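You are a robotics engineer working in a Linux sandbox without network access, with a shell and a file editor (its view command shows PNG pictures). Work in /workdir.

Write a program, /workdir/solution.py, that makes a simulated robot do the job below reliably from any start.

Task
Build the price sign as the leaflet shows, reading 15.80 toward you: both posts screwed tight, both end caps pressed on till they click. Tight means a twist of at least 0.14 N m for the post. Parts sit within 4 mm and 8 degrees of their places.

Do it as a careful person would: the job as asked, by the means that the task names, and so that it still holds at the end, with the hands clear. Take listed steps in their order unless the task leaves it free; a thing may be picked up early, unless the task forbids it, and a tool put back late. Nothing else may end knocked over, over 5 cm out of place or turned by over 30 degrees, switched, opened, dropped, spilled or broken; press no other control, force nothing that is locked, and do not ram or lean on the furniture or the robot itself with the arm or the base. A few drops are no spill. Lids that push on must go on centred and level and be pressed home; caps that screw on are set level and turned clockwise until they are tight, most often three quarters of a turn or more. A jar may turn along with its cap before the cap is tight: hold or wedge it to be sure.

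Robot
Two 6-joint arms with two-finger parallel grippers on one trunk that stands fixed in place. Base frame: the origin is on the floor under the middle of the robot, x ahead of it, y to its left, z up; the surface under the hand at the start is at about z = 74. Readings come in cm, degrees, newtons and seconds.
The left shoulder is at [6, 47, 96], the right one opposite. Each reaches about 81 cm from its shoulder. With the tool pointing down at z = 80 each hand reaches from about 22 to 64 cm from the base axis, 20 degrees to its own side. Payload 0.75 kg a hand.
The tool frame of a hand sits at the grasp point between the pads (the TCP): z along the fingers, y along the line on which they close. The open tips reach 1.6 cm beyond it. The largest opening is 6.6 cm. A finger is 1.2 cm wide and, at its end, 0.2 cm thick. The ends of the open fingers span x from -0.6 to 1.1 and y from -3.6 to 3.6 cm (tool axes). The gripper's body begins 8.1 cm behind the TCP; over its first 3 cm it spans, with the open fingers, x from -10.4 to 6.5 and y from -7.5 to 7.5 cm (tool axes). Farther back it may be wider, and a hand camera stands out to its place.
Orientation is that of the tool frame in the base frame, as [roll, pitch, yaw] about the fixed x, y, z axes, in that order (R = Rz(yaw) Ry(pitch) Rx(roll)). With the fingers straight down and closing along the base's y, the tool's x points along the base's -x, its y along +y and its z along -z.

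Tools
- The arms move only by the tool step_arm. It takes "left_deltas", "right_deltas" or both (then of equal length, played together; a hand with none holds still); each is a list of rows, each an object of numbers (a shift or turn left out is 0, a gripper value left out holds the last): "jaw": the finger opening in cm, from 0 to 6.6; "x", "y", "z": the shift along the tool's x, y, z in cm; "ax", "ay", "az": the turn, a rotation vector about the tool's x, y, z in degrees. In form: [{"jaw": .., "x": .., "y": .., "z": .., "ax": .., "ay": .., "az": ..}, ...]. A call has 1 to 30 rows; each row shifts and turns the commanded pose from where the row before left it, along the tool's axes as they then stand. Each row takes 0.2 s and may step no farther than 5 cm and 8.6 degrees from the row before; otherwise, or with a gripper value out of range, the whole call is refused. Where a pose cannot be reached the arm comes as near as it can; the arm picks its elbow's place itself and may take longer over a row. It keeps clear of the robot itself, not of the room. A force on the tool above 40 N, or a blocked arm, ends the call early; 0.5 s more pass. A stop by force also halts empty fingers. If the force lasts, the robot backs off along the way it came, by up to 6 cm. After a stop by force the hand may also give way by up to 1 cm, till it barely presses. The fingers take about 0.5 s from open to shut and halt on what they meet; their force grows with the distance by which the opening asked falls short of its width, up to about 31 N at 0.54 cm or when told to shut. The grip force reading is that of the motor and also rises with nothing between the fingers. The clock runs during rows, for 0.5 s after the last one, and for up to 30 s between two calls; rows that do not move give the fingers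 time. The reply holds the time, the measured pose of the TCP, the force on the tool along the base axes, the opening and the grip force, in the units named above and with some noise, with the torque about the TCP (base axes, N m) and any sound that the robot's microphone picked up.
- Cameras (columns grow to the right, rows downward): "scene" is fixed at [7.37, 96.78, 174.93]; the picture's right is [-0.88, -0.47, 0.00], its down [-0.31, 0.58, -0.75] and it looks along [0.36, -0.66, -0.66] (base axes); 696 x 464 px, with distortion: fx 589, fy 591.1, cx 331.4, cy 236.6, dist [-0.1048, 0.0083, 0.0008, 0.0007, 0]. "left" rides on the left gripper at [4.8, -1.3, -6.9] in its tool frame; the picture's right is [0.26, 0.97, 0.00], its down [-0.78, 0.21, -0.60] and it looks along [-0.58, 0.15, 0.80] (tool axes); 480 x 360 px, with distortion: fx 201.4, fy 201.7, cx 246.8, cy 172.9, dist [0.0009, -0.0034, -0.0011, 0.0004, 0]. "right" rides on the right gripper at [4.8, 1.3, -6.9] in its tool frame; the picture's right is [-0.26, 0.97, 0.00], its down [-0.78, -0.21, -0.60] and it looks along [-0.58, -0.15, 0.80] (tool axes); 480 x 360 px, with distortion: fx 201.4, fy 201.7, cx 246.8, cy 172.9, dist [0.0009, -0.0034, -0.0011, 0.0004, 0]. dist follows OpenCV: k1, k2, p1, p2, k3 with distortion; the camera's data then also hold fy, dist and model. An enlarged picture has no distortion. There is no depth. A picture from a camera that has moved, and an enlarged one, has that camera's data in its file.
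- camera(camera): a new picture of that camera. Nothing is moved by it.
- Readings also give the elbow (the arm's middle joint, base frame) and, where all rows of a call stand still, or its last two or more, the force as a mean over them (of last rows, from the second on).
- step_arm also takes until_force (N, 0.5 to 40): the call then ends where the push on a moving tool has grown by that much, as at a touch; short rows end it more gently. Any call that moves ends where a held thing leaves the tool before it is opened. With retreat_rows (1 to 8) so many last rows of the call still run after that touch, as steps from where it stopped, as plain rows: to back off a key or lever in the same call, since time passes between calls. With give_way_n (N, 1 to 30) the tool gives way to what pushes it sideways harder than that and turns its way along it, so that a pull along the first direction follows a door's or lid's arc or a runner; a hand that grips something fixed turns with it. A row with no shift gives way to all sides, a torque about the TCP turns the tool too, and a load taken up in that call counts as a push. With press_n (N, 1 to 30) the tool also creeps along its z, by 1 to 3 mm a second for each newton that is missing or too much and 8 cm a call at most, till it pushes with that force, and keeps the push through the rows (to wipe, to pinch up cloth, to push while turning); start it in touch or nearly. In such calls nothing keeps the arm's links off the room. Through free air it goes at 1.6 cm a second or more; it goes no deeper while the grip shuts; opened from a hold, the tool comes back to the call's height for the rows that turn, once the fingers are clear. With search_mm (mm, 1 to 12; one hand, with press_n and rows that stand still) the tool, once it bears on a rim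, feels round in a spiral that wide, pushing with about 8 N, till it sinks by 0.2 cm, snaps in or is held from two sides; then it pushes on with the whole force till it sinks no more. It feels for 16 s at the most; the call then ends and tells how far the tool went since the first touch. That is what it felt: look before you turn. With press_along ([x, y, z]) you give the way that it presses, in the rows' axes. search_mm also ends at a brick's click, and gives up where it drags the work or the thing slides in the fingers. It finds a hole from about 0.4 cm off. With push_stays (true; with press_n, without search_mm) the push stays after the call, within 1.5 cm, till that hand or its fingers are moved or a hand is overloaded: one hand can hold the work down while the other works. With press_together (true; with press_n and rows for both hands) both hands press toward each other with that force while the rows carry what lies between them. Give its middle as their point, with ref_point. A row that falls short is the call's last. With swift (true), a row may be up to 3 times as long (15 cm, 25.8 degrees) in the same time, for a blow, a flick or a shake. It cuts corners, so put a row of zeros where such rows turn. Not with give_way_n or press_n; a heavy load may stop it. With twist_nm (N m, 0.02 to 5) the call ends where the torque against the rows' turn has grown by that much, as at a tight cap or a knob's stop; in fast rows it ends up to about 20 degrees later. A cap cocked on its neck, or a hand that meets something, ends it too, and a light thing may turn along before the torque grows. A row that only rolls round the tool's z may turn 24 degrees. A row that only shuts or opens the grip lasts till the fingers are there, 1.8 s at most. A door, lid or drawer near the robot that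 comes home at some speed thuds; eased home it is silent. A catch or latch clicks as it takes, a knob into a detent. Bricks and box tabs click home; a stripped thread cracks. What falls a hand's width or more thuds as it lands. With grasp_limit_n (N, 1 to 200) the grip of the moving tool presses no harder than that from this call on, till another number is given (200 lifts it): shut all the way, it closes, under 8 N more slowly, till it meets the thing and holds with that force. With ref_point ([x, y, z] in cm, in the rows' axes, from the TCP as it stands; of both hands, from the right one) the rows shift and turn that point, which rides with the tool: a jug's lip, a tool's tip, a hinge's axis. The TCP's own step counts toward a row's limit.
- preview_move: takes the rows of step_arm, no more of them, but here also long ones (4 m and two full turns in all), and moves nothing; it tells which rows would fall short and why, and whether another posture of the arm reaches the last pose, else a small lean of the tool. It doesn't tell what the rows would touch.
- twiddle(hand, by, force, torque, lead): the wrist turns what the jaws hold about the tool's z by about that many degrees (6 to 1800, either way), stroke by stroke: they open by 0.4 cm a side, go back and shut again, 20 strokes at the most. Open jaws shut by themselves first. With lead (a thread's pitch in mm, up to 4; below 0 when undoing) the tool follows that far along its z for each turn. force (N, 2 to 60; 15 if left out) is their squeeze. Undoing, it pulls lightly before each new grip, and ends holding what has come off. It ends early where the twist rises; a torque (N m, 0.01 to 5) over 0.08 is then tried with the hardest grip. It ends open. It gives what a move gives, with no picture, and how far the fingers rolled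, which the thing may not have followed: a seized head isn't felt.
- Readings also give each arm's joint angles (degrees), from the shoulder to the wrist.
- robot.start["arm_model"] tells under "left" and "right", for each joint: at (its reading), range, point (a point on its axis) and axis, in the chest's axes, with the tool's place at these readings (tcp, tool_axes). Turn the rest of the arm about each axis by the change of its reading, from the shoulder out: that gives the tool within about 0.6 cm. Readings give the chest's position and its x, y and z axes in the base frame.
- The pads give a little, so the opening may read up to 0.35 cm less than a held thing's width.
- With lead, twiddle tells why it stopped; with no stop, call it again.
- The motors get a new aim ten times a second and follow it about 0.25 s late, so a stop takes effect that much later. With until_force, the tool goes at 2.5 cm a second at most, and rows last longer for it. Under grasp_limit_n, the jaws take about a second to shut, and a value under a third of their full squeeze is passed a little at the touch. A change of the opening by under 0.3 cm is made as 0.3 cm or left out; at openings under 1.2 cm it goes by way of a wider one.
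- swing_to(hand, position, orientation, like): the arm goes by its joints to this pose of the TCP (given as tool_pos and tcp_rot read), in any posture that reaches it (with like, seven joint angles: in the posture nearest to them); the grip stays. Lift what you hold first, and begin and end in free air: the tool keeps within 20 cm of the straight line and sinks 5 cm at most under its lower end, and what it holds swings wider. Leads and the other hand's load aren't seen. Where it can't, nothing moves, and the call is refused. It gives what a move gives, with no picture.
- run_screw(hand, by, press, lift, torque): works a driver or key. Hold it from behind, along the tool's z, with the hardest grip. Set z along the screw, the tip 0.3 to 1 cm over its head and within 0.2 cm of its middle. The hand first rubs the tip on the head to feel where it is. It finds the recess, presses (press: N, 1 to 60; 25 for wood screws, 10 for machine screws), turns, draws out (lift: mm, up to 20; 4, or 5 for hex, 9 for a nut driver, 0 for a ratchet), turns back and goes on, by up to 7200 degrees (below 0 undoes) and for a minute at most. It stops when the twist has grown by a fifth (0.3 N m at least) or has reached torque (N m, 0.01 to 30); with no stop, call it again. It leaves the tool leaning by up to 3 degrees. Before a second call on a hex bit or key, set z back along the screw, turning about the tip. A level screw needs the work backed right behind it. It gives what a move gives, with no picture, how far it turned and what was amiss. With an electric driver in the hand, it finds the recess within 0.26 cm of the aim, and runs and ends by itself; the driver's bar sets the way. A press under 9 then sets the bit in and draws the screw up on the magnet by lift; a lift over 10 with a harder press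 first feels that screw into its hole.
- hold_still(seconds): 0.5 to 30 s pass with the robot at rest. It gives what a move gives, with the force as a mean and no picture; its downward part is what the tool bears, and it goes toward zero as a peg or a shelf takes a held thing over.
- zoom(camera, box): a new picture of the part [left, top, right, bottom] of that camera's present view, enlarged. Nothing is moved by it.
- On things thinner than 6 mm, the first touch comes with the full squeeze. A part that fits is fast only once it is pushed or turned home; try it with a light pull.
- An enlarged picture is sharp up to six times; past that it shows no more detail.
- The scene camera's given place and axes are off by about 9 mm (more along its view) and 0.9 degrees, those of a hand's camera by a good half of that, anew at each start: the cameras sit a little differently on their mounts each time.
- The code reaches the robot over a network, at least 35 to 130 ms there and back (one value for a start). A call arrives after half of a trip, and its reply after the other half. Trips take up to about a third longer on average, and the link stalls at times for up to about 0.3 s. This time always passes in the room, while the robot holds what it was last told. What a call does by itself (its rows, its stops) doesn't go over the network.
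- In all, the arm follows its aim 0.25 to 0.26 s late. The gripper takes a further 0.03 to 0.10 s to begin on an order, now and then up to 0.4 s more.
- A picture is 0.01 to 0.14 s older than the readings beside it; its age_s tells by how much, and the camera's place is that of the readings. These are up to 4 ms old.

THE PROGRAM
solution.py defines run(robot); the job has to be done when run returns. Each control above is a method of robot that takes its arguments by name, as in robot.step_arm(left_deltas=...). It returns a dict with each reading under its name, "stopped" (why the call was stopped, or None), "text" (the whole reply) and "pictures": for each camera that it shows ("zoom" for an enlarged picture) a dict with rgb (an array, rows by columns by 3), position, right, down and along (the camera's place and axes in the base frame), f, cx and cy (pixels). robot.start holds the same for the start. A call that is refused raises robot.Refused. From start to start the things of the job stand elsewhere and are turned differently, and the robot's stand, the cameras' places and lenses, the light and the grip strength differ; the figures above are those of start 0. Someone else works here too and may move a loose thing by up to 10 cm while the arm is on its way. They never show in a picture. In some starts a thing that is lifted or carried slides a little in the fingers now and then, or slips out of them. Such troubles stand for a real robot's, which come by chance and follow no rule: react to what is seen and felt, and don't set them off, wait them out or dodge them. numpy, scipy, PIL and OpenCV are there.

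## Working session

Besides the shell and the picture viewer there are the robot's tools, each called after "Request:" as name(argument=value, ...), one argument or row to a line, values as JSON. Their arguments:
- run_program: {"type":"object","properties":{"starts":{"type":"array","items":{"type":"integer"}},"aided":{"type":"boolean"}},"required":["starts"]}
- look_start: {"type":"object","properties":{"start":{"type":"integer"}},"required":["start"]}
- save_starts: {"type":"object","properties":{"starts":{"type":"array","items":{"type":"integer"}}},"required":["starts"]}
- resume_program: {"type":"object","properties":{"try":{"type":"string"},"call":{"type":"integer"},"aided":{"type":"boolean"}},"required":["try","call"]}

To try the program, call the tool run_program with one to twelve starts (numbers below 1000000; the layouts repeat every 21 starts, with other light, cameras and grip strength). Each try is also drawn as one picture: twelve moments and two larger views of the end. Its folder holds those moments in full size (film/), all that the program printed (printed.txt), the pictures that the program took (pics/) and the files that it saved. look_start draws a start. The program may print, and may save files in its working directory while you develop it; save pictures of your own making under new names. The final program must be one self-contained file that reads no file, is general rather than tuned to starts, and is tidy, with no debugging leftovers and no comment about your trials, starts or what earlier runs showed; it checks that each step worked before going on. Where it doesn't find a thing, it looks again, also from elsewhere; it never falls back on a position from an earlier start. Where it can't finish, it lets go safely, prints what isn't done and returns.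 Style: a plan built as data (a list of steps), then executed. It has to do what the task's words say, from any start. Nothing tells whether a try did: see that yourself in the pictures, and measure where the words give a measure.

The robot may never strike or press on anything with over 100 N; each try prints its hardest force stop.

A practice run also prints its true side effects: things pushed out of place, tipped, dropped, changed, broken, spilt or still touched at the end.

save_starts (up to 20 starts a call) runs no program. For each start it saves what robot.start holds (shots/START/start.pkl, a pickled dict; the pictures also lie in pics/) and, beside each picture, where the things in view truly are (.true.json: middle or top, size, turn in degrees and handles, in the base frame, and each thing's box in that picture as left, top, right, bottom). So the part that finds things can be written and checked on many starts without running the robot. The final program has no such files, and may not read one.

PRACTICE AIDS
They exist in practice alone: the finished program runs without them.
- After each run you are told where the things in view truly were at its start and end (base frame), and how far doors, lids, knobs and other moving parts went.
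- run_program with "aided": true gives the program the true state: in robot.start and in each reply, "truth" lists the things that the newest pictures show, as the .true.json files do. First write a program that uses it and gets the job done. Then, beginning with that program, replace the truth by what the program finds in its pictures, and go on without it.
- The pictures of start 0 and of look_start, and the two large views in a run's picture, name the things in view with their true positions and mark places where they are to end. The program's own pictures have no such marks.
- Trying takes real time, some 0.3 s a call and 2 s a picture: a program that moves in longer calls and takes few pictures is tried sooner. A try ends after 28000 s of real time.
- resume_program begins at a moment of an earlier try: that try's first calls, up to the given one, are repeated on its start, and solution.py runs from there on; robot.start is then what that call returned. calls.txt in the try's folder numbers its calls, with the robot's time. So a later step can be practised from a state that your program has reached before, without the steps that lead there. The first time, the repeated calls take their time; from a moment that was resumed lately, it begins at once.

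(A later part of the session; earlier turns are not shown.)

```bash
cd /workdir && cat src/c_kinematics.py src/d_belief.py src/e_vision.py
```

```text
from b_shapes import *
# ---------------------------------------------------------------- the arms' kinematics and bulk

UPPER_ARM, FOREARM, HAND = np.array([5.955, 0, 30.0]), 30.0, 19.98
LEAST, MOST = np.array([-120, -80, 20, -150, 12, -170]), np.array([120, 68, 155, 150, 122, 170])
DOWN = turn(Y, 180)
TIP = np.array([0.3, 0, 1.6])
OPEN = 6.6
# Sections of a finger: x from and to, inner and outer face beyond half the opening, z.
FINGER = np.array([(-2.2, 2.0, 0.7, 2.8, -7.3), (-2.85, 2.9, 0.6, 2.75, -5.2), (-2.36, 1.92, 0.47, 2.5, -3.7),
                   (-1.8, 1.68, 0.37, 2.1, -2.6), (-0.93, 1.25, 0.2, 1.13, -0.6), (-0.18, 0.8, 0.0, 0.15, 1.6)])
PALM = Shape('black', [slab(5.2, 15.2, -9.9, -7.3, 0.3), slab(5.3, 4.8, -20, -9.9, -0.6), slab(7.8, 4.8, -13.8, -9.7, -7.8)])
LIMB = Shape('black', lathes=[(0, 0, [(-3, 4.2), (32, 4.2)])], step=2)
PEDESTAL = Shape('black', lathes=[(0, 0, [(-22, 9), (3, 9)])], step=2)
TRUNK = Shape('black', [slab(30, 40, TABLE, 150, -5)], step=5)


def finger_shape(side, sections):
    rows = [(x0, x1, *sorted((side * a, side * b)), z) for x0, x1, a, b, z in sections]
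    return Shape('black', list(zip(rows, rows[1:])), step=0.08)


def hand_spheres(jaw):
    """Spheres (x, y, z, radius) that cover the gripper, with a margin that grows away from the tips."""
    spheres = [(x, y, -8.6, 2.0) for x in (-1, 1.6) for y in np.linspace(-6.3, 6.3, 7)]
    spheres += [(5.2, 0, -8.2, 2.6), (-1.3, 0, -11.5, 3.8), (-5.5, 0, -12, 2.8), (-9.3, -0.9, -11.7, 2.8),
                (-9.3, 0.9, -11.7, 2.8), (0, 0, -15, 3.8)]
    for z in (1.6, 1.0, 0.3, -0.5, -1.4, -2.3, -3.2, -4.2, -5.2, -6.4):
        x0, x1, inner, outer = (np.interp(z, FINGER[:, 4], FINGER[:, k]) for k in range(4))
        spheres += [(x, side * (jaw / 2 + u), z, 0.12 + 0.05 * (1.6 - z)) for side in (-1, 1)
                    for u in (inner, outer) for x in np.linspace(x0, x1, 2 if z > 0 else 3)]
    return np.array(spheres)


class Chain:
    """The joints of one arm. Angles and poses may be arrays of them."""

    def __init__(self, side):
        self.sign = 1 if side == 'left' else -1
        self.shoulder = np.array([6.0, 47.0 * self.sign, 96.0])
        self.sense = np.array([-self.sign, 1, 1, -self.sign, 1, -self.sign])

    def frames(self, q):
        """The poses of the upper arm, the forearm, the wrist and the tool."""
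        a = np.moveaxis(q * self.sense, -1, 0)
        upper = pose(self.shoulder) @ turn(Z, a[0]) @ turn(Y, a[1])
        fore = upper @ pose(UPPER_ARM) @ turn(Y, a[2])
        wrist = fore @ pose(FOREARM * Z) @ turn(Z, a[3]) @ turn(Y, a[4])
        return upper, fore, wrist, wrist @ pose(HAND * Z) @ turn(Z, a[5])

    def tool(self, q):
        return self.frames(q)[3]

    def screws(self, q):
        """The tool's twist in the base frame for each degree of each joint."""
        upper, fore, wrist, _ = self.frames(q)
        axes = np.array([Z, upper[:3, 1], upper[:3, 1], fore[:3, 2], wrist[:3, 1], wrist[:3, 2]]) * self.sense[:, None]
        points = np.array([upper[:3, 3]] * 2 + [fore[:3, 3]] + [wrist[:3, 3]] * 3)
        return np.radians(np.c_[np.cross(points, axes), axes].T)

    def loads(self, q):
        """Roughly the torques, in N m, with which gravity turns the joints."""
        upper, fore, hand = (np.sin(np.radians(a)) for a in (q[..., 1] + 11, q[..., 1] + q[..., 2], self.pitch(q)))
        out = np.zeros(np.shape(q))
        out[..., 2] = 4.3 * fore + 0.9 * hand
        out[..., 1] = 7.3 * upper + out[..., 2]
        out[..., 4] = 0.9 * hand
        return out

    @staticmethod
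    def pitch(q):
        return q[..., 1] + q[..., 2] + q[..., 4] * np.cos(np.radians(q[..., 3]))

    def solve(self, T):
        """The joint angles for a pose of the tool; not a number where it is too far."""
        w = T[..., :3, 3] - HAND * T[..., :3, 2] - self.shoulder
        upper, lean = np.linalg.norm(UPPER_ARM), np.arctan2(UPPER_ARM[0], UPPER_ARM[2])
        c = ((w ** 2).sum(-1) - upper ** 2 - FOREARM ** 2) / (2 * upper * FOREARM)
        bend = np.arccos(np.where(np.abs(c) <= 1, c, np.nan))
        rise = np.arctan2(np.hypot(w[..., 0], w[..., 1]), w[..., 2])
        a = np.degrees([np.arctan2(w[..., 1], w[..., 0]),
                        rise - np.arctan2(FOREARM * np.sin(bend), upper + FOREARM * np.cos(bend)) - lean, bend + lean])
        M = turn(Y, -a[1] - a[2]) @ turn(Z, -a[0]) @ T
        b = np.degrees([np.arctan2(M[..., 1, 2], M[..., 0, 2]), np.arccos(np.clip(M[..., 2, 2], -1, 1)),
                        np.arctan2(M[..., 2, 1], -M[..., 2, 0])])
        return np.stack([*a, *b], -1) * self.sense


def joint_room(q):
    """How far the nearest joint is from the end of its working range; negative beyond it."""
    return np.nan_to_num(np.minimum(q - LEAST, MOST - q).min(-1), nan=-99.0)
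from c_kinematics import *
# ---------------------------------------------------------------- what is believed of the world

class Node:
    """A pose, in the base frame or on another node, with or without a shape."""

    def __init__(self, name, T=np.eye(4), shape=None, parent=None):
        self.name, self.T, self.shape, self.parent, self.slot = name, T, shape, parent, None

    @property
    def world(self):
        return self.T if self.parent is None else self.parent.world @ self.T

    @property
    def at(self):
        return self.world[:3, 3]

    @property
    def middle(self):
        return apply(self.world, self.shape.middle)

    def rides_on(self, other):
        return self is other or self.parent is not None and self.parent.rides_on(other)

    def own_rates(self):
        return adjoint(self.world)

    def shift(self, step):
        self.T = self.T @ untwist(step)


class Linkage(Node):
    """The end of an arm: its joint readings, corrected for each joint's offset and its sag under load."""

    def __init__(self, chain, parent):
        super().__init__('linkage', parent=parent)
        self.chain, self.errors, self.q = chain, np.zeros(12), np.zeros(6)

    def error_at(self, q):
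        return self.errors[:6] + self.errors[6:] * self.chain.loads(q)

    def read(self, q):
        self.q = q
        self.T = pose(-self.chain.shoulder) @ self.chain.tool(q + self.error_at(q))

    def own_rates(self):
        screws = adjoint(self.parent.world @ pose(-self.chain.shoulder)) @ self.chain.screws(self.q)
        return np.c_[screws, screws * self.chain.loads(self.q)]

    def shift(self, step):
        self.errors = self.errors + step
        self.read(self.q)


class Belief:
    """The joint covariance of the nodes' errors."""

    def __init__(self):
        self.cov, self.nodes = np.zeros((0, 0)), []

    def add(self, node, spread):
        node.slot = slice(len(self.cov), len(self.cov) + len(spread))
        self.cov = np.pad(self.cov, (0, len(spread)))
        self.nodes.append(node)
        self.loosen(node, spread)
        return node

    def loosen(self, node, spread, axes=None):
        """Lets a node be off by more, along the given axes (a pose in the base frame) or its own."""
        A = np.diag(spread) if axes is None else adjoint(inv(node.world) @ axes) * spread
        self.cov[node.slot, node.slot] += A @ A.T

    def fade(self, node, share):
        self.cov[node.slot] *= share
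        self.cov[:, node.slot] *= share

    def pin(self, node, T, parent, spread, axes=None):
        """Sets a node's pose anew and forgets what was known of it."""
        node.T, node.parent = T, parent
        self.fade(node, 0.0)
        self.loosen(node, spread, axes)

    def rates(self, node):
        """How a node's pose changes with the errors, as twists in the base frame."""
        D = np.zeros((6, len(self.cov)))
        while node is not None:
            if node.slot:
                D[:, node.slot] = node.own_rates()
            node = node.parent
        return D

    def relative(self, node, other):
        return adjoint(inv(node.world)) @ (self.rates(node) - self.rates(other))

    def doubt(self, node, other):
        """The standard deviations of a node's pose against another's."""
        D = self.relative(node, other)
        return np.sqrt(np.abs(np.diag(D @ self.cov @ D.T)))

    def attach(self, node, parent):
        """Lets a node ride on another from now on."""
        F = np.eye(len(self.cov))
        F[node.slot] = self.relative(node, parent)
        self.cov = F @ self.cov @ F.T
        node.T, node.parent = node.world if parent is None else inv(parent.world) @ node.world, parent

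    def constrain(self, node, other, T, axes, spread):
        """Takes in that a node has the pose T, to within spread along the given axes, against another node."""
        used = np.isfinite(spread)
        A = adjoint(inv(axes) @ node.world)
        H, miss = (A @ self.relative(node, other))[used], (A @ twist(inv(node.world) @ T))[used]
        gain = self.cov @ H.T @ np.linalg.inv(H @ self.cov @ H.T + np.diag(spread[used] ** 2))
        self.correct(gain @ miss)
        self.cov = self.cov - gain @ H @ self.cov

    def correct(self, step):
        for node in self.nodes:
            if np.abs(step[node.slot]).max() > 1e-7:
                node.shift(step[node.slot])

    def save(self):
        return self.cov.copy(), [(node, dict(vars(node))) for node in self.nodes]

    def restore(self, saved):
        self.cov = saved[0].copy()
        for node, values in saved[1]:
            vars(node).update(values)
from d_belief import *
# ---------------------------------------------------------------- fitting models to pictures

LIGHT = ('white', 'printed')


def likeness(colour, c):
    """How much colours, given against the table's, look like a part's: from 0 to 1."""
    r, g, b = c[..., 0], c[..., 1], c[..., 2]
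    top = np.maximum(np.maximum(r, g), b) + 0.02
    if colour == 'red':
        return soft((r - np.maximum(g, b)) / top, 0.22, 0.45)
    if colour == 'yellow':
        return soft((np.minimum(r, g) - b) / top, 0.2, 0.4) * soft(g / top, 0.45, 0.6)
    vivid = 1 - np.minimum(np.minimum(r, g), b) / top
    plain = np.maximum(1 - soft(vivid, 0.3, 0.5), 1 - soft(top, 0.15, 0.25))
    if colour == 'black':
        return plain * (1 - soft(top, 0.42, 0.62))
    if colour == 'grey':
        return plain * (1 - soft(top, 0.65, 0.85))
    return plain


def table_colour(rgb):
    c = rgb[::4, ::4].reshape(-1, 3).astype(np.float32)
    c = c[c.min(1) > 0.6 * c.max(1)]
    if len(c) < 50:
        return np.full(3, 170.0, np.float32)
    light = c.sum(1)
    return np.median(c[light >= 0.8 * np.percentile(light, 90)], axis=0)


class View:
    """A picture without distortion, its colours against the table's, and the node of its camera."""

    def __init__(self, colours, f, centre, camera, blind=None):
        self.raw, self.f, self.centre, self.camera = colours, f, np.asarray(centre), camera
        self.colours = cv2.GaussianBlur(colours, (0, 0), 0.7)
        self.h, self.w = colours.shape[:2]
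        self.blind = np.zeros((self.h, self.w), np.uint8) if blind is None else blind

    def scaled(self, k):
        if k >= 1:
            return self
        small, blind = (cv2.resize(m, None, fx=k, fy=k, interpolation=cv2.INTER_AREA) for m in (self.raw, self.blind))
        return View(small, self.f * k, (self.centre + 0.5) * k - 0.5, self.camera, blind)

    def project(self, P):
        C = apply(inv(self.camera.world), P)
        return self.f * C[..., :2] / np.maximum(C[..., 2:], 0.3) + self.centre, C[..., 2]

    def rays(self, uv):
        d = (np.asarray(uv, float) - self.centre) / self.f
        return np.concatenate([d, np.ones(d.shape[:-1] + (1,))], -1) @ self.camera.world[:3, :3].T

    def on_level(self, uv, z):
        d, c = self.rays(uv), self.camera.at
        return c + d * (z - c[2]) / np.minimum(d[..., 2:], -1e-3)

    def sample(self, uv):
        uv = uv.astype(np.float32)
        return cv2.remap(self.colours, uv[..., 0], uv[..., 1], cv2.INTER_LINEAR, borderMode=cv2.BORDER_REPLICATE)

    def open_at(self, uv, margin=3):
        ok = (uv > margin).all(-1) & (uv[..., 0] < self.w - 1 - margin) & (uv[..., 1] < self.h - 1 - margin)
        ij = np.where(ok[..., None], uv, 0).round().astype(int)
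        return ok & (self.blind[ij[..., 1], ij[..., 0]] == 0)

    def shows(self, body):
        uv, z = self.project(apply(body.world, body.shape.box))
        return z.max() > 1 and (uv.max(0) > 0).all() and (uv.min(0) < (self.w, self.h)).all()

    def paint(self, mask, shape, T, grow=0.0, origin=(0, 0)):
        """Fills a body's silhouette, grown by so many cm, into a mask."""
        for hull in shape.hulls:
            uv, z = self.project(apply(T, hull))
            if z.max() > 0.3:
                outline = cv2.convexHull(((uv - origin).clip(-2e4, 2e4) * 8).astype(np.int32))
                cv2.fillConvexPoly(mask, outline, 255, cv2.LINE_8, 3)
                if grow:
                    cv2.polylines(mask, [outline], True, 255, int(2 * grow * self.f / max(z.mean(), 6)) + 2, cv2.LINE_8, 3)
        return mask

    def colour_map(self, colour):
        if colour == 'printed':
            grey = self.colours.min(2)
            paper = cv2.morphologyEx(grey, cv2.MORPH_CLOSE, np.ones((int(self.f / 45) | 1,) * 2))
            ink = soft(1 - grey / (paper + 0.01), 0.07, 0.14) * soft(paper, 0.5, 0.7)
            return cv2.morphologyEx(ink, cv2.MORPH_CLOSE, cv2.getStructuringElement(cv2.MORPH_ELLIPSE, (int(self.f / 13) | 1,) * 2))
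        m = likeness(colour, self.colours)
        return m * (1 - soft(self.colours.mean(2), 0.6, 0.95)) if colour == 'metal' else m


class Edges:
    """The points of a body's edges that a view should show, about gap pixels apart."""

    def __init__(self, view, body, others, gap=4.0, most=300):
        self.view, self.body = view, body
        W, eye = body.world, view.camera.at
        S = body.shape.seen_from(apply(inv(W), eye))
        P = apply(W, S[:, :3])
        uv, z = view.project(P)
        tangent, outward = (view.project(P + 0.02 * S[:, k:k + 3] @ W[:3, :3].T)[0] - uv for k in (3, 6))
        n = unit(tangent[:, ::-1] * (1, -1))
        n *= np.sign((outward * n).sum(1) + 1e-9)[:, None]
        keep = np.flatnonzero(view.open_at(uv) & (z > 1.5) & (np.linalg.norm(tangent, axis=1) * z / view.f > 0.004))
        cells = np.c_[np.floor(uv[keep] / gap), np.round(n[keep] * 1.2), S[keep, 9]] @ (1, 1e3, 1e6, 1e7, 1e8)
        keep = keep[np.unique(cells, return_index=True)[1]]
        keep = keep[::len(keep) // (3 * most) + 1]
        free, outer = np.ones(len(keep), bool), S[keep, 9] > 0
        beside = view.rays(uv[keep] + 2.5 * n[keep]) * z[keep, None]
        for other in {body, *others} if len(keep) else ():
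            back = inv(other.world)
            rays = np.vstack([P[keep] - eye, beside]) @ back[:3, :3].T
            direct, past = other.shape.first_hit(apply(back, eye), rays, 0.015).reshape(2, -1)
            free &= (direct > 1) & ((other is body) | (past > 1 - 0.3 / z[keep]))
            if other.shape.colour == body.shape.colour:
                outer &= np.isinf(past)
        stride = free.sum() // most + 1
        keep, self.outer = keep[free][::stride], outer[free][::stride]
        self.local, self.uv, self.n, self.depth = S[keep, :3], uv[keep], n[keep], z[keep]

    def peaks(self, reach):
        """The best few edges in the picture along each normal: their offsets in pixels, and their weights."""
        view, colour, outer = self.view, self.body.shape.colour, self.outer[:, None]
        uv = self.uv[:, None] + np.arange(-reach - 3, reach + 4)[:, None] * self.n[:, None]
        lines = [view.sample(uv + k * (self.n[:, None, ::-1] * (-1, 1))) for k in (-1.5, 0, 1.5)]
        c = sum(lines) / 3
        step = np.linalg.norm(c[:, 4:-2] - c[:, 2:-4], axis=2)
        across = np.linalg.norm((lines[2] - lines[0])[:, 3:-3], axis=2) * 2 / 3
        strength = step / np.sqrt(3) / (0.25 + c[:, 3:-3].mean(2))
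        like = likeness(colour if colour in ('red', 'yellow') else 'plain', c)
        within, without = like[:, :-6], like[:, 6:]
        if colour in ('metal', *LIGHT):
            fits = within * np.where(outer, 1.0, 0.5 * without)
        elif colour in ('black', 'grey'):
            darker = soft(c[:, 6:].max(2) / (c[:, :-6].max(2) + 0.01), 0.95, 1.3)
            fits = within * np.where(outer, darker, 0.4 * without * (1 - soft(c[:, 6:].max(2), 0.65, 0.85)))
        else:
            fits = within * np.where(outer, 1 - 0.85 * without, 0.5 * without)
        good = (fits * soft(step / (across + 1e-3), 1.0, 2.5) * view.open_at(uv[:, 3:-3], 1)
                * soft(strength, 0.02, 0.1 if colour in ('metal', *LIGHT) else 0.16))
        a, b, c = strength[:, :-2], strength[:, 1:-1], strength[:, 2:]
        weight = np.where((b > a) & (b >= c), good[:, 1:-1], 0)
        where = (np.arange(1 - reach, reach) + 0.5 * (a - c) / np.minimum(a - 2 * b + c, -1e-6)).clip(-reach, reach)
        best = np.argsort(-weight * (1 - 0.3 * np.abs(where) / reach), axis=1)[:, :4]
        return np.take_along_axis(where, best, 1), np.take_along_axis(weight, best, 1)

    def rates(self, n):
        """How far the points have moved along directions n, and how that changes with a twist of the body."""
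        view = self.view
        P = apply(self.body.world, self.local)
        uv, z = view.project(P)
        g = np.c_[n * view.f, -(n * (uv - view.centre)).sum(1)] / z[:, None] @ view.camera.world[:3, :3].T
        return ((uv - self.uv) * n).sum(1), np.c_[g, np.cross(P, g)]

    def agreement(self):
        """The share of the outline that lies on an edge in the picture; None where too little of it shows."""
        if self.outer.sum() < 8:
            return None
        where, weight = self.peaks(4)
        close = np.abs(where) < 1.2 + 0.03 * self.view.f / self.depth[:, None]
        share = np.minimum(2 * (weight * close).max(1), 1)[self.outer].mean()
        return float(share ** 0.6 if self.body.shape.colour == 'metal' else share)  # metal mirrors what is beside it


def rough_alignment(belief, view, bodies, others):
    """Searches the likeliest errors for the best overlay; returns them and the pixels they may still be off by."""
    sets = [e for e in (Edges(view, body, others, 5.0, 100) for body in bodies) if e.outer.sum() > 3]
    if not sets:
        return np.zeros(len(belief.cov)), 4.0
    eye = belief.rates(view.camera)
    J = np.concatenate([np.stack([e.rates(np.tile(d, (len(e.n), 1)))[1][e.outer] for d in np.eye(2)], 1)
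                        @ (belief.rates(e.body) - eye) for e in sets])
    values, vectors = np.linalg.eigh(belief.cov)
    root = vectors * np.sqrt(values.clip(0))
    _, sizes, modes = np.linalg.svd(J.reshape(-1, len(root)) @ root, full_matrices=False)
    sizes, modes = sizes[:6] / np.sqrt(len(J)), root @ modes[:6].T
    if sizes[0] < 2.5:
        return np.zeros(len(root)), max(3.5 * sizes[0], 4.0)
    step = 2.5
    while np.prod(2 * np.round(3 * sizes / step) + 1) > 5000:
        step *= 1.15
    ticks = [np.arange(-n, n + 1) * step / (size + 1e-9) for size, n in zip(sizes, np.round(3 * sizes / step))]
    grid = np.array(list(itertools.product(*ticks)))
    k, moves, start = min(1.0, 2.0 / step), J @ modes, 0
    small, score = view.scaled(k), np.zeros(len(grid))
    seen = cv2.erode((small.blind == 0).astype(np.uint8), np.ones((3, 3)))
    for colour, group in itertools.groupby(sets, lambda e: e.body.shape.colour):
        uv, n = np.concatenate([np.stack([e.uv, e.n])[:, e.outer] for e in group], 1)
        at = ((uv + 0.5 + np.einsum('pdm,gm->gpd', moves[start:start + len(uv)], grid)) * k - 0.5).astype(np.float32)
        m = cv2.GaussianBlur(6 * small.raw.min(2) if colour in LIGHT else small.colour_map(colour), (0, 0), 1.0)
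        gx, gy = (cv2.remap(cv2.Sobel(m, cv2.CV_32F, 1 - a, a) * seen / 2, at, None, cv2.INTER_LINEAR) for a in (0, 1))
        rise, along = n[:, 0] * gx + n[:, 1] * gy, np.abs(n[:, 0] * gy - n[:, 1] * gx)
        score += np.clip(np.abs(rise) - 3 * along if colour in LIGHT else -rise - along, 0, 0.8).sum(1)
        start += len(uv)
    return modes @ grid[np.argmax((score + 0.01) * np.exp(-0.015 * (grid ** 2).sum(1)))], 2.2 * step


def fit(belief, view, bodies, others, search=True):
    """Corrects the belief so that the bodies lie on the picture's edges; returns how well each of them does."""
    x, reach = rough_alignment(belief, view, bodies, others) if search else (np.zeros(len(belief.cov)), 4.0)
    belief.correct(x)
    reaches = [reach]
    while reaches[-1] > 4.5 or len(reaches) < 2:
        reaches.append(max(reaches[-1] / 2, 4))
    for reach in reaches:
        small = view.scaled(9 / reach)
        reach = int(min(reach, 9) + 0.5)
        sets = [e for e in (Edges(small, body, others) for body in bodies) if len(e.uv) > 3]
        found = [e.peaks(reach) for e in sets]
        eye = belief.rates(view.camera)
        links = [belief.rates(e.body) - eye for e in sets]
        for width in np.geomspace(reach / 2, max(reach / 5, 0.8), 4):
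            A, b = np.zeros_like(belief.cov), np.zeros(len(x))
            for e, (where, weight), D in zip(sets, found, links):
                now, J = e.rates(e.n)
                gap = where - now[:, None]
                w = weight * np.exp(-0.5 * (gap / width) ** 2)
                total = w.sum(1)
                miss = (w * gap).sum(1) / (total + 1e-9)
                noise = 0.2 + 0.4 * width ** 2 + (0.025 * small.f / e.depth) ** 2
                w = total / (total + 0.3) * np.where(e.outer, 1.0, 0.5) / noise / (1 + len(now) / 30)
                A += D.T @ (J.T @ (J * w[:, None])) @ D
                b += D.T @ (J.T @ (w * miss))
            cov = np.linalg.solve(np.eye(len(x)) + belief.cov @ A, belief.cov)
            step = cov @ (b + A @ x) - x
            belief.correct(step)
            x = x + step
    belief.cov = (cov + cov.T) / 2
    marks = {body: Edges(view, body, others).agreement() for body in bodies}
    return {body: mark for body, mark in marks.items() if mark is not None}
```

```bash
cd /workdir && cat src/f_arm.py src/g_cell.py
```

```text
from e_vision import *
# ---------------------------------------------------------------- moving an arm

PLAY = slack(0.08, 0.25)


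def camera_pose(picture):
    axes = np.c_[picture['right'], picture['down'], picture['along']]
    return pose(picture['position'], Rotation.from_matrix(axes).as_matrix())


class Arm:
    """One arm: its nodes in the belief, its readings and its motion."""

    def __init__(self, robot, belief, side):
        self.robot, self.belief, self.side, self.chain = robot, belief, side, Chain(side)
        self.mount = belief.add(Node('shoulder', pose(self.chain.shoulder)), slack(0.3, 0.25))
        self.linkage = belief.add(Linkage(self.chain, self.mount), [1.3] * 6 + [0, 0.06, 0.1, 0, 0.3, 0])
        self.tool = belief.add(Node('tool', shape=PALM, parent=self.linkage), PLAY)
        self.fingers = [Node('finger', shape=finger_shape(s, FINGER), parent=self.tool) for s in (-1, 1)]
        self.tips = [Node('tip', shape=finger_shape(s, FINGER[-2:]), parent=self.tool) for s in (-1, 1)]
        self.limbs = [Node('limb', shape=LIMB), Node('limb', shape=LIMB), Node('pedestal', self.mount.T, PEDESTAL)]
        self.bodies = [self.tool, *self.fingers, *self.limbs]
        self.held = self.measured = None
        self.margin = 5.0  # how far the hand may be from where it is believed to be
        self.read(robot.start)
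        self.aim = self.q
        mounting = inv(self.measured) @ camera_pose(robot.start['pictures'][side])
        self.camera = belief.add(Node(side, mounting, parent=self.tool), slack(0.5, 0.5))

    def read(self, reply):
        R = Rotation.from_euler('xyz', reply[self.side + '_tcp_rot'], degrees=True).as_matrix()
        T = pose(reply[self.side + '_tool_pos'], R)
        if self.measured is not None:
            distance, turned = apart(self.measured, T)
            kept = np.exp(-distance / 25 - turned / 60)
            self.tool.T = untwist(kept * twist(self.tool.T))
            self.belief.fade(self.tool, kept)
            self.belief.loosen(self.tool, PLAY * np.sqrt(1 - kept ** 2))
        rounded, exact = np.delete(reply[self.side + '_joint angles'], 2), self.chain.solve(T)
        self.measured, self.q = T, exact if np.abs(exact - rounded).max() < 1 else rounded
        self.jaw, self.force = reply[self.side + '_gripper_width'], np.array(reply[self.side + '_ft_force'])
        self.linkage.read(self.q)
        for s, finger, tip in zip((-1, 1), self.fingers, self.tips):
            finger.T = tip.T = pose(s * self.jaw / 2 * Y)
        upper, fore = self.frames(self.q)[:2]
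        self.limbs[0].T, self.limbs[1].T = upper @ aligning(Z, UPPER_ARM), fore

    def frames(self, q):
        """Where the upper arm, the forearm and the tool truly are at these readings."""
        upper, fore, _, tool = self.chain.frames(q + self.linkage.error_at(q))
        mount = self.mount.T @ pose(-self.chain.shoulder)
        return mount @ upper, mount @ fore, mount @ tool @ self.tool.T

    def solve(self, T):
        """The readings at which the tool truly has this pose."""
        q = self.chain.solve(pose(self.chain.shoulder) @ inv(self.mount.T) @ T @ inv(self.tool.T))
        return q - self.linkage.error_at(q)

    def lags(self, q):
        """By how much the command has to lead a joint against gravity and friction: going down, and going up."""
        loads = self.chain.loads(q)
        sag = -(loads + (0, 3.5, 0, 0, 0, 0)) * (0, 0.11, 0.09, 0, 0.1, 0)
        friction = (0.14, 0.19, 0.2, 0.13, 0.18, 0.15) + np.abs(loads) * (0, 0.105, 0.055, 0, 0, 0)
        return np.array([sag - friction, sag + friction])

    def rows(self, aims):
        rows, A = [], self.chain.tool(self.aim)
        for B in self.chain.tool(np.array(aims)):
            distance, turned = apart(A, B)
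            count = int(max(distance / 4.8, turned / 8.4)) + 1
            for C in between(A, B, np.arange(1, count + 1) / count):
                v = twist(inv(A) @ C)
                rows.append(dict(zip(('x', 'y', 'z', 'ax', 'ay', 'az'), map(float, np.r_[v[:3], np.degrees(v[3:])]))))
                A = C
        return rows

    def call(self, control, **arguments):
        reply = getattr(self.robot, control)(**arguments)
        self.read(reply)
        return reply

    def step(self, rows, **options):
        return self.call('step_arm', **{self.side + '_deltas': rows}, **options)

    def send(self, aims, jaw=None):
        rows = self.rows(aims)
        if jaw is not None:
            rows[0]['jaw'] = float(jaw)
        for i in range(0, len(rows), 30):
            some = rows[i:i + 30]
            forecast = self.robot.preview_move(**{self.side + '_deltas': some})['text'] if len(rows) > 8 else ''
            stopped = forecast if 'fall short' in forecast else self.step(some)['stopped']
            if stopped:
                self.anchor()
                raise Trouble(f'the {self.side} arm was stopped: {stopped}')
        self.aim = aims[-1]

    def anchor(self):
        """Gives the arm an absolute command where it stands, so that later rows start from a known pose."""
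        self.aim = self.q + self.lags(self.q).mean(0)
        T = self.chain.tool(self.aim)
        self.call('swing_to', hand=self.side, position=T[:3, 3].tolist(), like=np.insert(self.aim, 2, 0).tolist(),
                  orientation=Rotation.from_matrix(T[:3, :3]).as_euler('xyz', degrees=True).tolist())

    def aims_for(self, path):
        aims, lag = [], self.aim - self.q
        for before, q in zip([self.q, *path], path):
            down, up = self.lags(q)
            lag = np.where(q - before > 0.01, up, np.where(q - before < -0.01, down, lag))
            aims.append(q + lag)
        return aims

    def paced(self, waypoints, pace):
        """A path through joint waypoints in steps of at most pace cm, slower at both ends."""
        fine = np.vstack([np.linspace(a, b, 20, endpoint=False) for a, b in zip([self.q, *waypoints], waypoints)]
                         + [waypoints[-1]])
        T = self.chain.tool(fine)
        D = inv(T[:-1]) @ T[1:]
        turned = np.degrees(np.arccos(np.clip((np.trace(D, axis1=1, axis2=2) - 2) / 2, -1, 1)))
        cost = np.max([np.linalg.norm(D[:, :3, 3], axis=1) / pace, turned / 6.5, np.abs(np.diff(fine, axis=0)).max(1) / 8], 0)
        clock = np.r_[0, np.cumsum(cost + 1e-9)]
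        count = int(clock[-1]) + 2
        speed = np.minimum(np.minimum(np.arange(1, count + 1), np.arange(count, 0, -1)), 2.0)
        ticks = np.cumsum(speed) / speed.sum() * clock[-1]
        return np.stack([np.interp(ticks, clock, column) for column in fine.T], 1)

    def follow(self, waypoints, pace=3.5, jaw=None):
        path = self.paced(waypoints, pace)
        aims = self.aims_for(path)
        self.send(aims + aims[-1:], jaw)
        return path

    def line(self, T, start=None):
        """Joint waypoints along a straight line of the tool."""
        start = self.tool.world if start is None else start
        distance, turned = apart(start, T)
        count = int(max(distance / 1.5, turned / 6)) + 1
        return self.solve(between(start, T, np.arange(1, count + 1) / count))

    def glide(self, T, pace=1.2):
        waypoints = self.line(T)
        if joint_room(waypoints).min() < -4 or np.abs(np.diff([self.q, *waypoints], axis=0)).max() > 40:
            raise Trouble(f'the {self.side} arm cannot go straight there')
        self.follow(waypoints, pace)

    def nudge(self, T, gain=0.85):
        """One correction toward a nearby pose, with the friction of joints that turn back partly taken up."""
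        miss, (down, up) = self.solve(T) - self.q, self.lags(self.q)
        if not np.abs(miss).max() < 15:
            raise Trouble(f'the {self.side} arm cannot reach that pose')
        lag = np.clip(self.aim - self.q, down - 0.8, up + 0.8)
        middle, half = (up + down) / 2, (up - down) / 2 * (0.5, 0.75, 0.3, 0.5, 0.5, 0.5)
        dead = np.array([0.05, 0.06, 0.06, 0.12, 0.12, 0.15])
        lag = np.where(miss > dead, np.maximum(lag, middle + half), np.where(miss < -dead, np.minimum(lag, middle - half), lag))
        self.send([self.q + lag + gain * miss])

    def settle(self, T, within=0.07, height=0.15, tries=5):
        for _ in range(tries):
            miss = T[:3, 3] - self.tool.at
            if np.hypot(*miss[:2]) < within and abs(miss[2]) < height and apart(T, self.tool.world)[1] < 7 * within:
                break
            self.nudge(T)

    def grip(self, jaw, **options):
        self.step([{'jaw': float(jaw)}], **options)
from f_arm import *
from scipy.sparse.csgraph import shortest_path
# ---------------------------------------------------------------- the workplace: looking and finding a way

ON_TABLE = np.array([1, 1, 0, 0, 0, 1])
PARK = np.array([-60.0, -45, 140, 0, 70, 0])
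SIGHT = unit((0, -0.42, 1))  # a direction in which a hand's camera sees past the fingers


def agreement(marks):
    """The mean of the bodies' marks, in which large bodies count more."""
    sizes = [body.shape.span for body in marks]
    return np.dot(list(marks.values()), sizes) / (sum(sizes) + 1e-9)


class TableMap:
    """A plan of the table in squares of half a cm, with each square's distance from the table's edge."""

    def __init__(self):
        self.points = np.stack(np.meshgrid(np.arange(10, 110, 0.5), np.arange(-80, 80, 0.5), TABLE, indexing='ij'), -1)[:, :, 0]
        self.from_edge = np.zeros(self.points.shape[:2], np.float32)

    def squares(self, P):
        return ((P[..., :2] - self.points[0, 0, :2]) * 2).round().astype(np.int32).clip(0, np.subtract(self.from_edge.shape, 1))

    def at(self, values, P):
        return values[tuple(np.moveaxis(self.squares(P), -1, 0))]

    def note(self, view, hidden):
        """Takes the table's outline from a view in which things hide part of it."""
        uv = view.project(self.points)[0].astype(np.float32)
        c, covered = view.sample(uv), cv2.remap(hidden, uv, None, cv2.INTER_NEAREST) > 0
        bare = np.uint8(view.open_at(uv) & ~covered & (c.min(2) > 0.6) & (c.min(2) > 0.8 * c.max(2)))
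        bare = cv2.morphologyEx(bare, cv2.MORPH_OPEN, np.ones((7, 7)))
        labels = cv2.connectedComponents(bare | cv2.dilate(np.uint8(covered), np.ones((7, 7))))[1] * bare
        table = np.uint8(labels == np.bincount(labels[labels > 0]).argmax())
        cv2.fillConvexPoly(table, cv2.convexHull(cv2.findNonZero(table)), 1)
        self.from_edge = cv2.distanceTransform(np.pad(table, 1), cv2.DIST_L2, 5)[1:-1, 1:-1] / 2

    def from_outlines(self, clouds):
        """The distance of each square from the nearest of these clouds of points, seen from above."""
        free = np.ones(self.from_edge.shape, np.uint8)
        for cloud in clouds:
            cv2.fillConvexPoly(free, cv2.convexHull(self.squares(cloud)[:, ::-1].copy()), 0)
        return cv2.distanceTransform(free, cv2.DIST_L2, 5) / 2


class Cell:
    """The robot and the things on the table."""

    def __init__(self, robot):
        self.robot, self.belief, self.table = robot, Belief(), TableMap()
        self.things, self.missing = [], []
        self.lenses = robot.start['pictures']
        self.scene = self.belief.add(Node('scene', camera_pose(self.lenses['scene'])), slack((0.7, 0.7, 1.2), 0.9))
        self.arms = self.left, self.right = [Arm(robot, self.belief, side) for side in ('left', 'right')]
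        self.trunk = Node('trunk', shape=TRUNK)
        self.random = np.random.default_rng(0)

    def other(self, arm):
        return self.right if arm is self.left else self.left

    def holder(self, part):
        return next((arm for arm in self.arms if arm.held is part), None)

    def bodies_of(self, *nodes):
        return [body for body in self.things if any(body.rides_on(node) for node in nodes)]

    def picture(self, camera, point=None, radius=0.0, fingers_hide=True):
        """A view from a camera: all of it, or enlarged to so many cm round a point."""
        lens = self.lenses[camera.name]
        size = np.array(lens['rgb'].shape[1::-1], float)
        middle, half = size / 2, size / 2
        if point is not None:
            p = apply(inv(camera.world), point)
            ray = p[:2] / max(p[2], 1)
            middle = lens['f'] * ray * (1 + lens['dist'][0] * (ray @ ray)) + (lens['cx'], lens['cy'])
            half = half * np.clip(radius * lens['f'] / max(p[2], 1) / half[1], 1 / 6, 1)
            middle = middle.clip(half, size - half)
        box = np.r_[middle - half, middle + half].tolist()
        shot = self.robot.zoom(camera=camera.name, box=box)['pictures']['zoom']
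        view = View(shot['rgb'] / table_colour(shot['rgb']), shot['f'], (shot['cx'], shot['cy']), camera)
        for arm in self.arms:
            own = camera is arm.camera
            for body in (arm.fingers if fingers_hide else ()) if own else arm.bodies:
                if view.shows(body):
                    view.paint(view.blind, body.shape, body.world, 0.1 if own else 0.8)
        return view

    def outlines(self, but):
        return [apply(body.world, body.shape.skin) for body in self.things if not body.rides_on(but)]

    def match(self, view):
        """Fits the things in a view; returns how well each agrees. Those that don't are left out of the fit."""
        bodies, before = [body for body in self.things if view.shows(body)], self.belief.save()
        marks = fit(self.belief, view, bodies, bodies)
        if any(mark < 0.4 for mark in marks.values()):
            self.belief.restore(before)
            trusted = [body for body, mark in marks.items() if mark >= 0.4]
            if 2 * len(trusted) >= len(marks):
                marks.update(fit(self.belief, view, trusted, bodies))
        return marks

    def take_in(self, view):
        """Matches a view, and once more with fresh doubts about the camera and the things if it agrees badly."""
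        before, marks = self.belief.save(), self.match(view)
        if len(marks) > 2 and agreement(marks) < 0.6:
            kept = self.belief.save()
            self.belief.restore(before)
            self.belief.loosen(view.camera, slack(0.5, 0.5) if view.camera is self.scene else slack(0.05, 0.2))
            for arm in self.arms:
                self.belief.loosen(arm.linkage, np.repeat((0.8, 0), 6) * (view.camera is arm.camera))
            for body in self.things:
                if body.parent is None:
                    self.belief.loosen(body, slack(0.3, 0.7) * ON_TABLE, pose(body.middle))
            second = self.match(view)
            log('   DOUBT', agreement(marks), agreement(second))
            if agreement(second) > max(agreement(marks) + 0.15, 0.65):
                return second
            self.belief.restore(kept)
        return marks

    def look(self, camera, point=None, radius=0.0):
        return self.take_in(self.picture(camera, point, radius))

    def clearance(self, arm, q, jaw, load=None, skip=(), tips=1.0):
        """For each posture, the least gap of the arm (and of load, points in the tool's frame) to anything.

        The gaps of the fingers' ends, which have to come close, count tips times.
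        """
        q = np.atleast_2d(q)
        upper, fore, tool = arm.frames(q)
        hand = hand_spheres(jaw)
        if load is not None:
            hand = np.vstack([hand, np.c_[load, np.full(len(load), 0.2)]])
        limb = np.linspace(6, 30, 7)[:, None] * Z
        P = np.concatenate([points @ T[:, :3, :3].transpose(0, 2, 1) + T[:, None, :3, 3]
                            for T, points in ((tool, hand[:, :3]), (fore, limb))], 1)
        radii = np.r_[hand[:, 3], np.full(len(limb), 4.0)]
        weights, radii = np.where(radii < 0.3, tips, 1.0), radii + arm.margin
        floor = TABLE + max((max(body.shape.high[2], 7.0) for body in self.missing), default=0.0)
        gaps = ((P[..., 2] - radii - floor) * weights).min(1)
        low, high = (P - radii[:, None]).min(1) - 3, (P + radii[:, None]).max(1) + 3
        for body in self.things + self.other(arm).bodies + [arm.limbs[2], self.trunk]:
            if body.rides_on(arm.tool) or any(body.rides_on(node) for node in skip):
                continue
            W, shape = body.world, body.shape
            corners = apply(W, shape.box)
            near = np.flatnonzero((low < corners.max(0)).all(1) & (high > corners.min(0)).all(1))
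            local = apply(inv(W), P[near])
            i, j = np.nonzero((np.abs(local - shape.middle) - (shape.high - shape.middle)).max(2) < radii + 3)
            if len(i):
                np.minimum.at(gaps, near[i], (shape.distance(local[i, j]) - radii[j]) * weights[j])
        return np.minimum(gaps, 3.0)

    def load_of(self, arm):
        if arm.held is None:
            return None
        return apply(inv(arm.tool.world) @ arm.held.world, arm.held.shape.skin)

    def route(self, arm, goal, jaw):
        """Joint waypoints to a posture that keep clear of everything."""
        load = self.load_of(arm)
        ends = np.array([arm.q, goal])
        least = np.minimum(self.clearance(arm, ends, jaw, load) - 0.25, 1.5)
        mixed = [arm.q + (goal - arm.q) * share for share in (0, 0.5, 1)]
        stops = [q + (0, -up, bend, 0, 0, 0) for q in mixed for up, bend in ((6, 0), (14, 0), (25, 10), (45, 30))]
        stops += [mixed[k % 3] + (0, -25, 15, 0, 0, 0) + self.random.normal(size=6) * (20, 15, 20, 30, 25, 50) for k in range(40)]
        stops = np.clip(stops, LEAST, MOST)
        stops = np.vstack([ends, stops[self.clearance(arm, stops, jaw, load) > 2]])
        spans = np.linalg.norm((stops[:, None] - stops) * (1, 1, 0.8, 0.4, 0.4, 0.25), axis=2)
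        lengths, checked = spans + 5, set()
        while True:
            before = shortest_path(lengths, indices=0, return_predecessors=True)[1]
            if before[1] < 0:
                raise Trouble(f'the {arm.side} arm finds no free way')
            way = [1]
            while way[0]:
                way.insert(0, before[way[0]])
            legs = [leg for leg in zip(way, way[1:]) if leg not in checked]
            if not legs:
                return stops[way[1:]]
            for a, b in legs:
                qs = np.linspace(stops[a], stops[b], int(spans[a, b] / 1.2) + 3)
                away = np.linalg.norm((qs[:, None] - ends) * (1, 1, 0.8, 0.4, 0.4, 0.25), axis=2)
                checked.add((a, b))
                if (self.clearance(arm, qs, jaw, load) < np.minimum((least + 0.15 * away).min(1), 1.5)).any():
                    lengths[a, b] = lengths[b, a] = 0

    def go(self, arm, goal, jaw=None):
        """Takes an arm to a posture; jaw is the opening to take on the way."""
        waypoints = self.route(arm, goal, arm.jaw if jaw is None else max(arm.jaw, jaw))
        arm.follow(waypoints, 3.5 if arm.held is None else 2.5, jaw)

    def park(self, arm):
        if np.abs(arm.q - PARK).max() > 5:
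            self.go(arm, PARK)

    def vantages(self, arm, point, distance):
        """Postures from which an arm's camera has a free view of a point, the tool's lean and the line of sight."""
        out = point - arm.chain.shoulder
        lean, side, roll = np.array(list(itertools.product(range(-10, 70, 10), (-20, 0, 20), range(0, 360, 30))), float).T
        R = turn(Z, np.degrees(np.arctan2(out[1], out[0]))) @ turn(Y, -lean) @ turn(X, side) @ turn(Z, roll) @ DOWN
        eye = R @ arm.camera.T
        sight = distance * eye[:, :3, :3] @ SIGHT
        q = arm.solve(pose(point - eye[:, :3, 3] - sight) @ R)
        good = joint_room(q) > 4
        for body in self.things:
            back = inv(body.world)
            good &= ~(np.abs(body.shape.first_hit(apply(back, point), -sight @ back[:3, :3].T) * distance - 13) < 10)
        good[good] = self.clearance(arm, q[good], OPEN, skip=self.other(arm).bodies) > 2
        return q[good], np.hypot(lean, side)[good], unit(sight[good])

    def visit(self, point, distance, drawback=lambda sights: 0):
        """Brings a free hand's camera to look at a point, along a line with little drawback; returns the camera."""
        options = []
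        for arm in self.arms:
            if arm.held is None:
                q, lean, sights = self.vantages(arm, point, distance)
                costs = drawback(sights) + 0.5 * lean + 0.15 * np.abs(q - arm.q).max(1) + self.random.uniform(0, 8, len(q))
                options += zip(costs, itertools.repeat(arm), q)
        if not options:
            return None
        _, arm, q = min(options, key=lambda option: option[0])
        self.park(self.other(arm))
        self.go(arm, q, OPEN)
        return arm.camera
```

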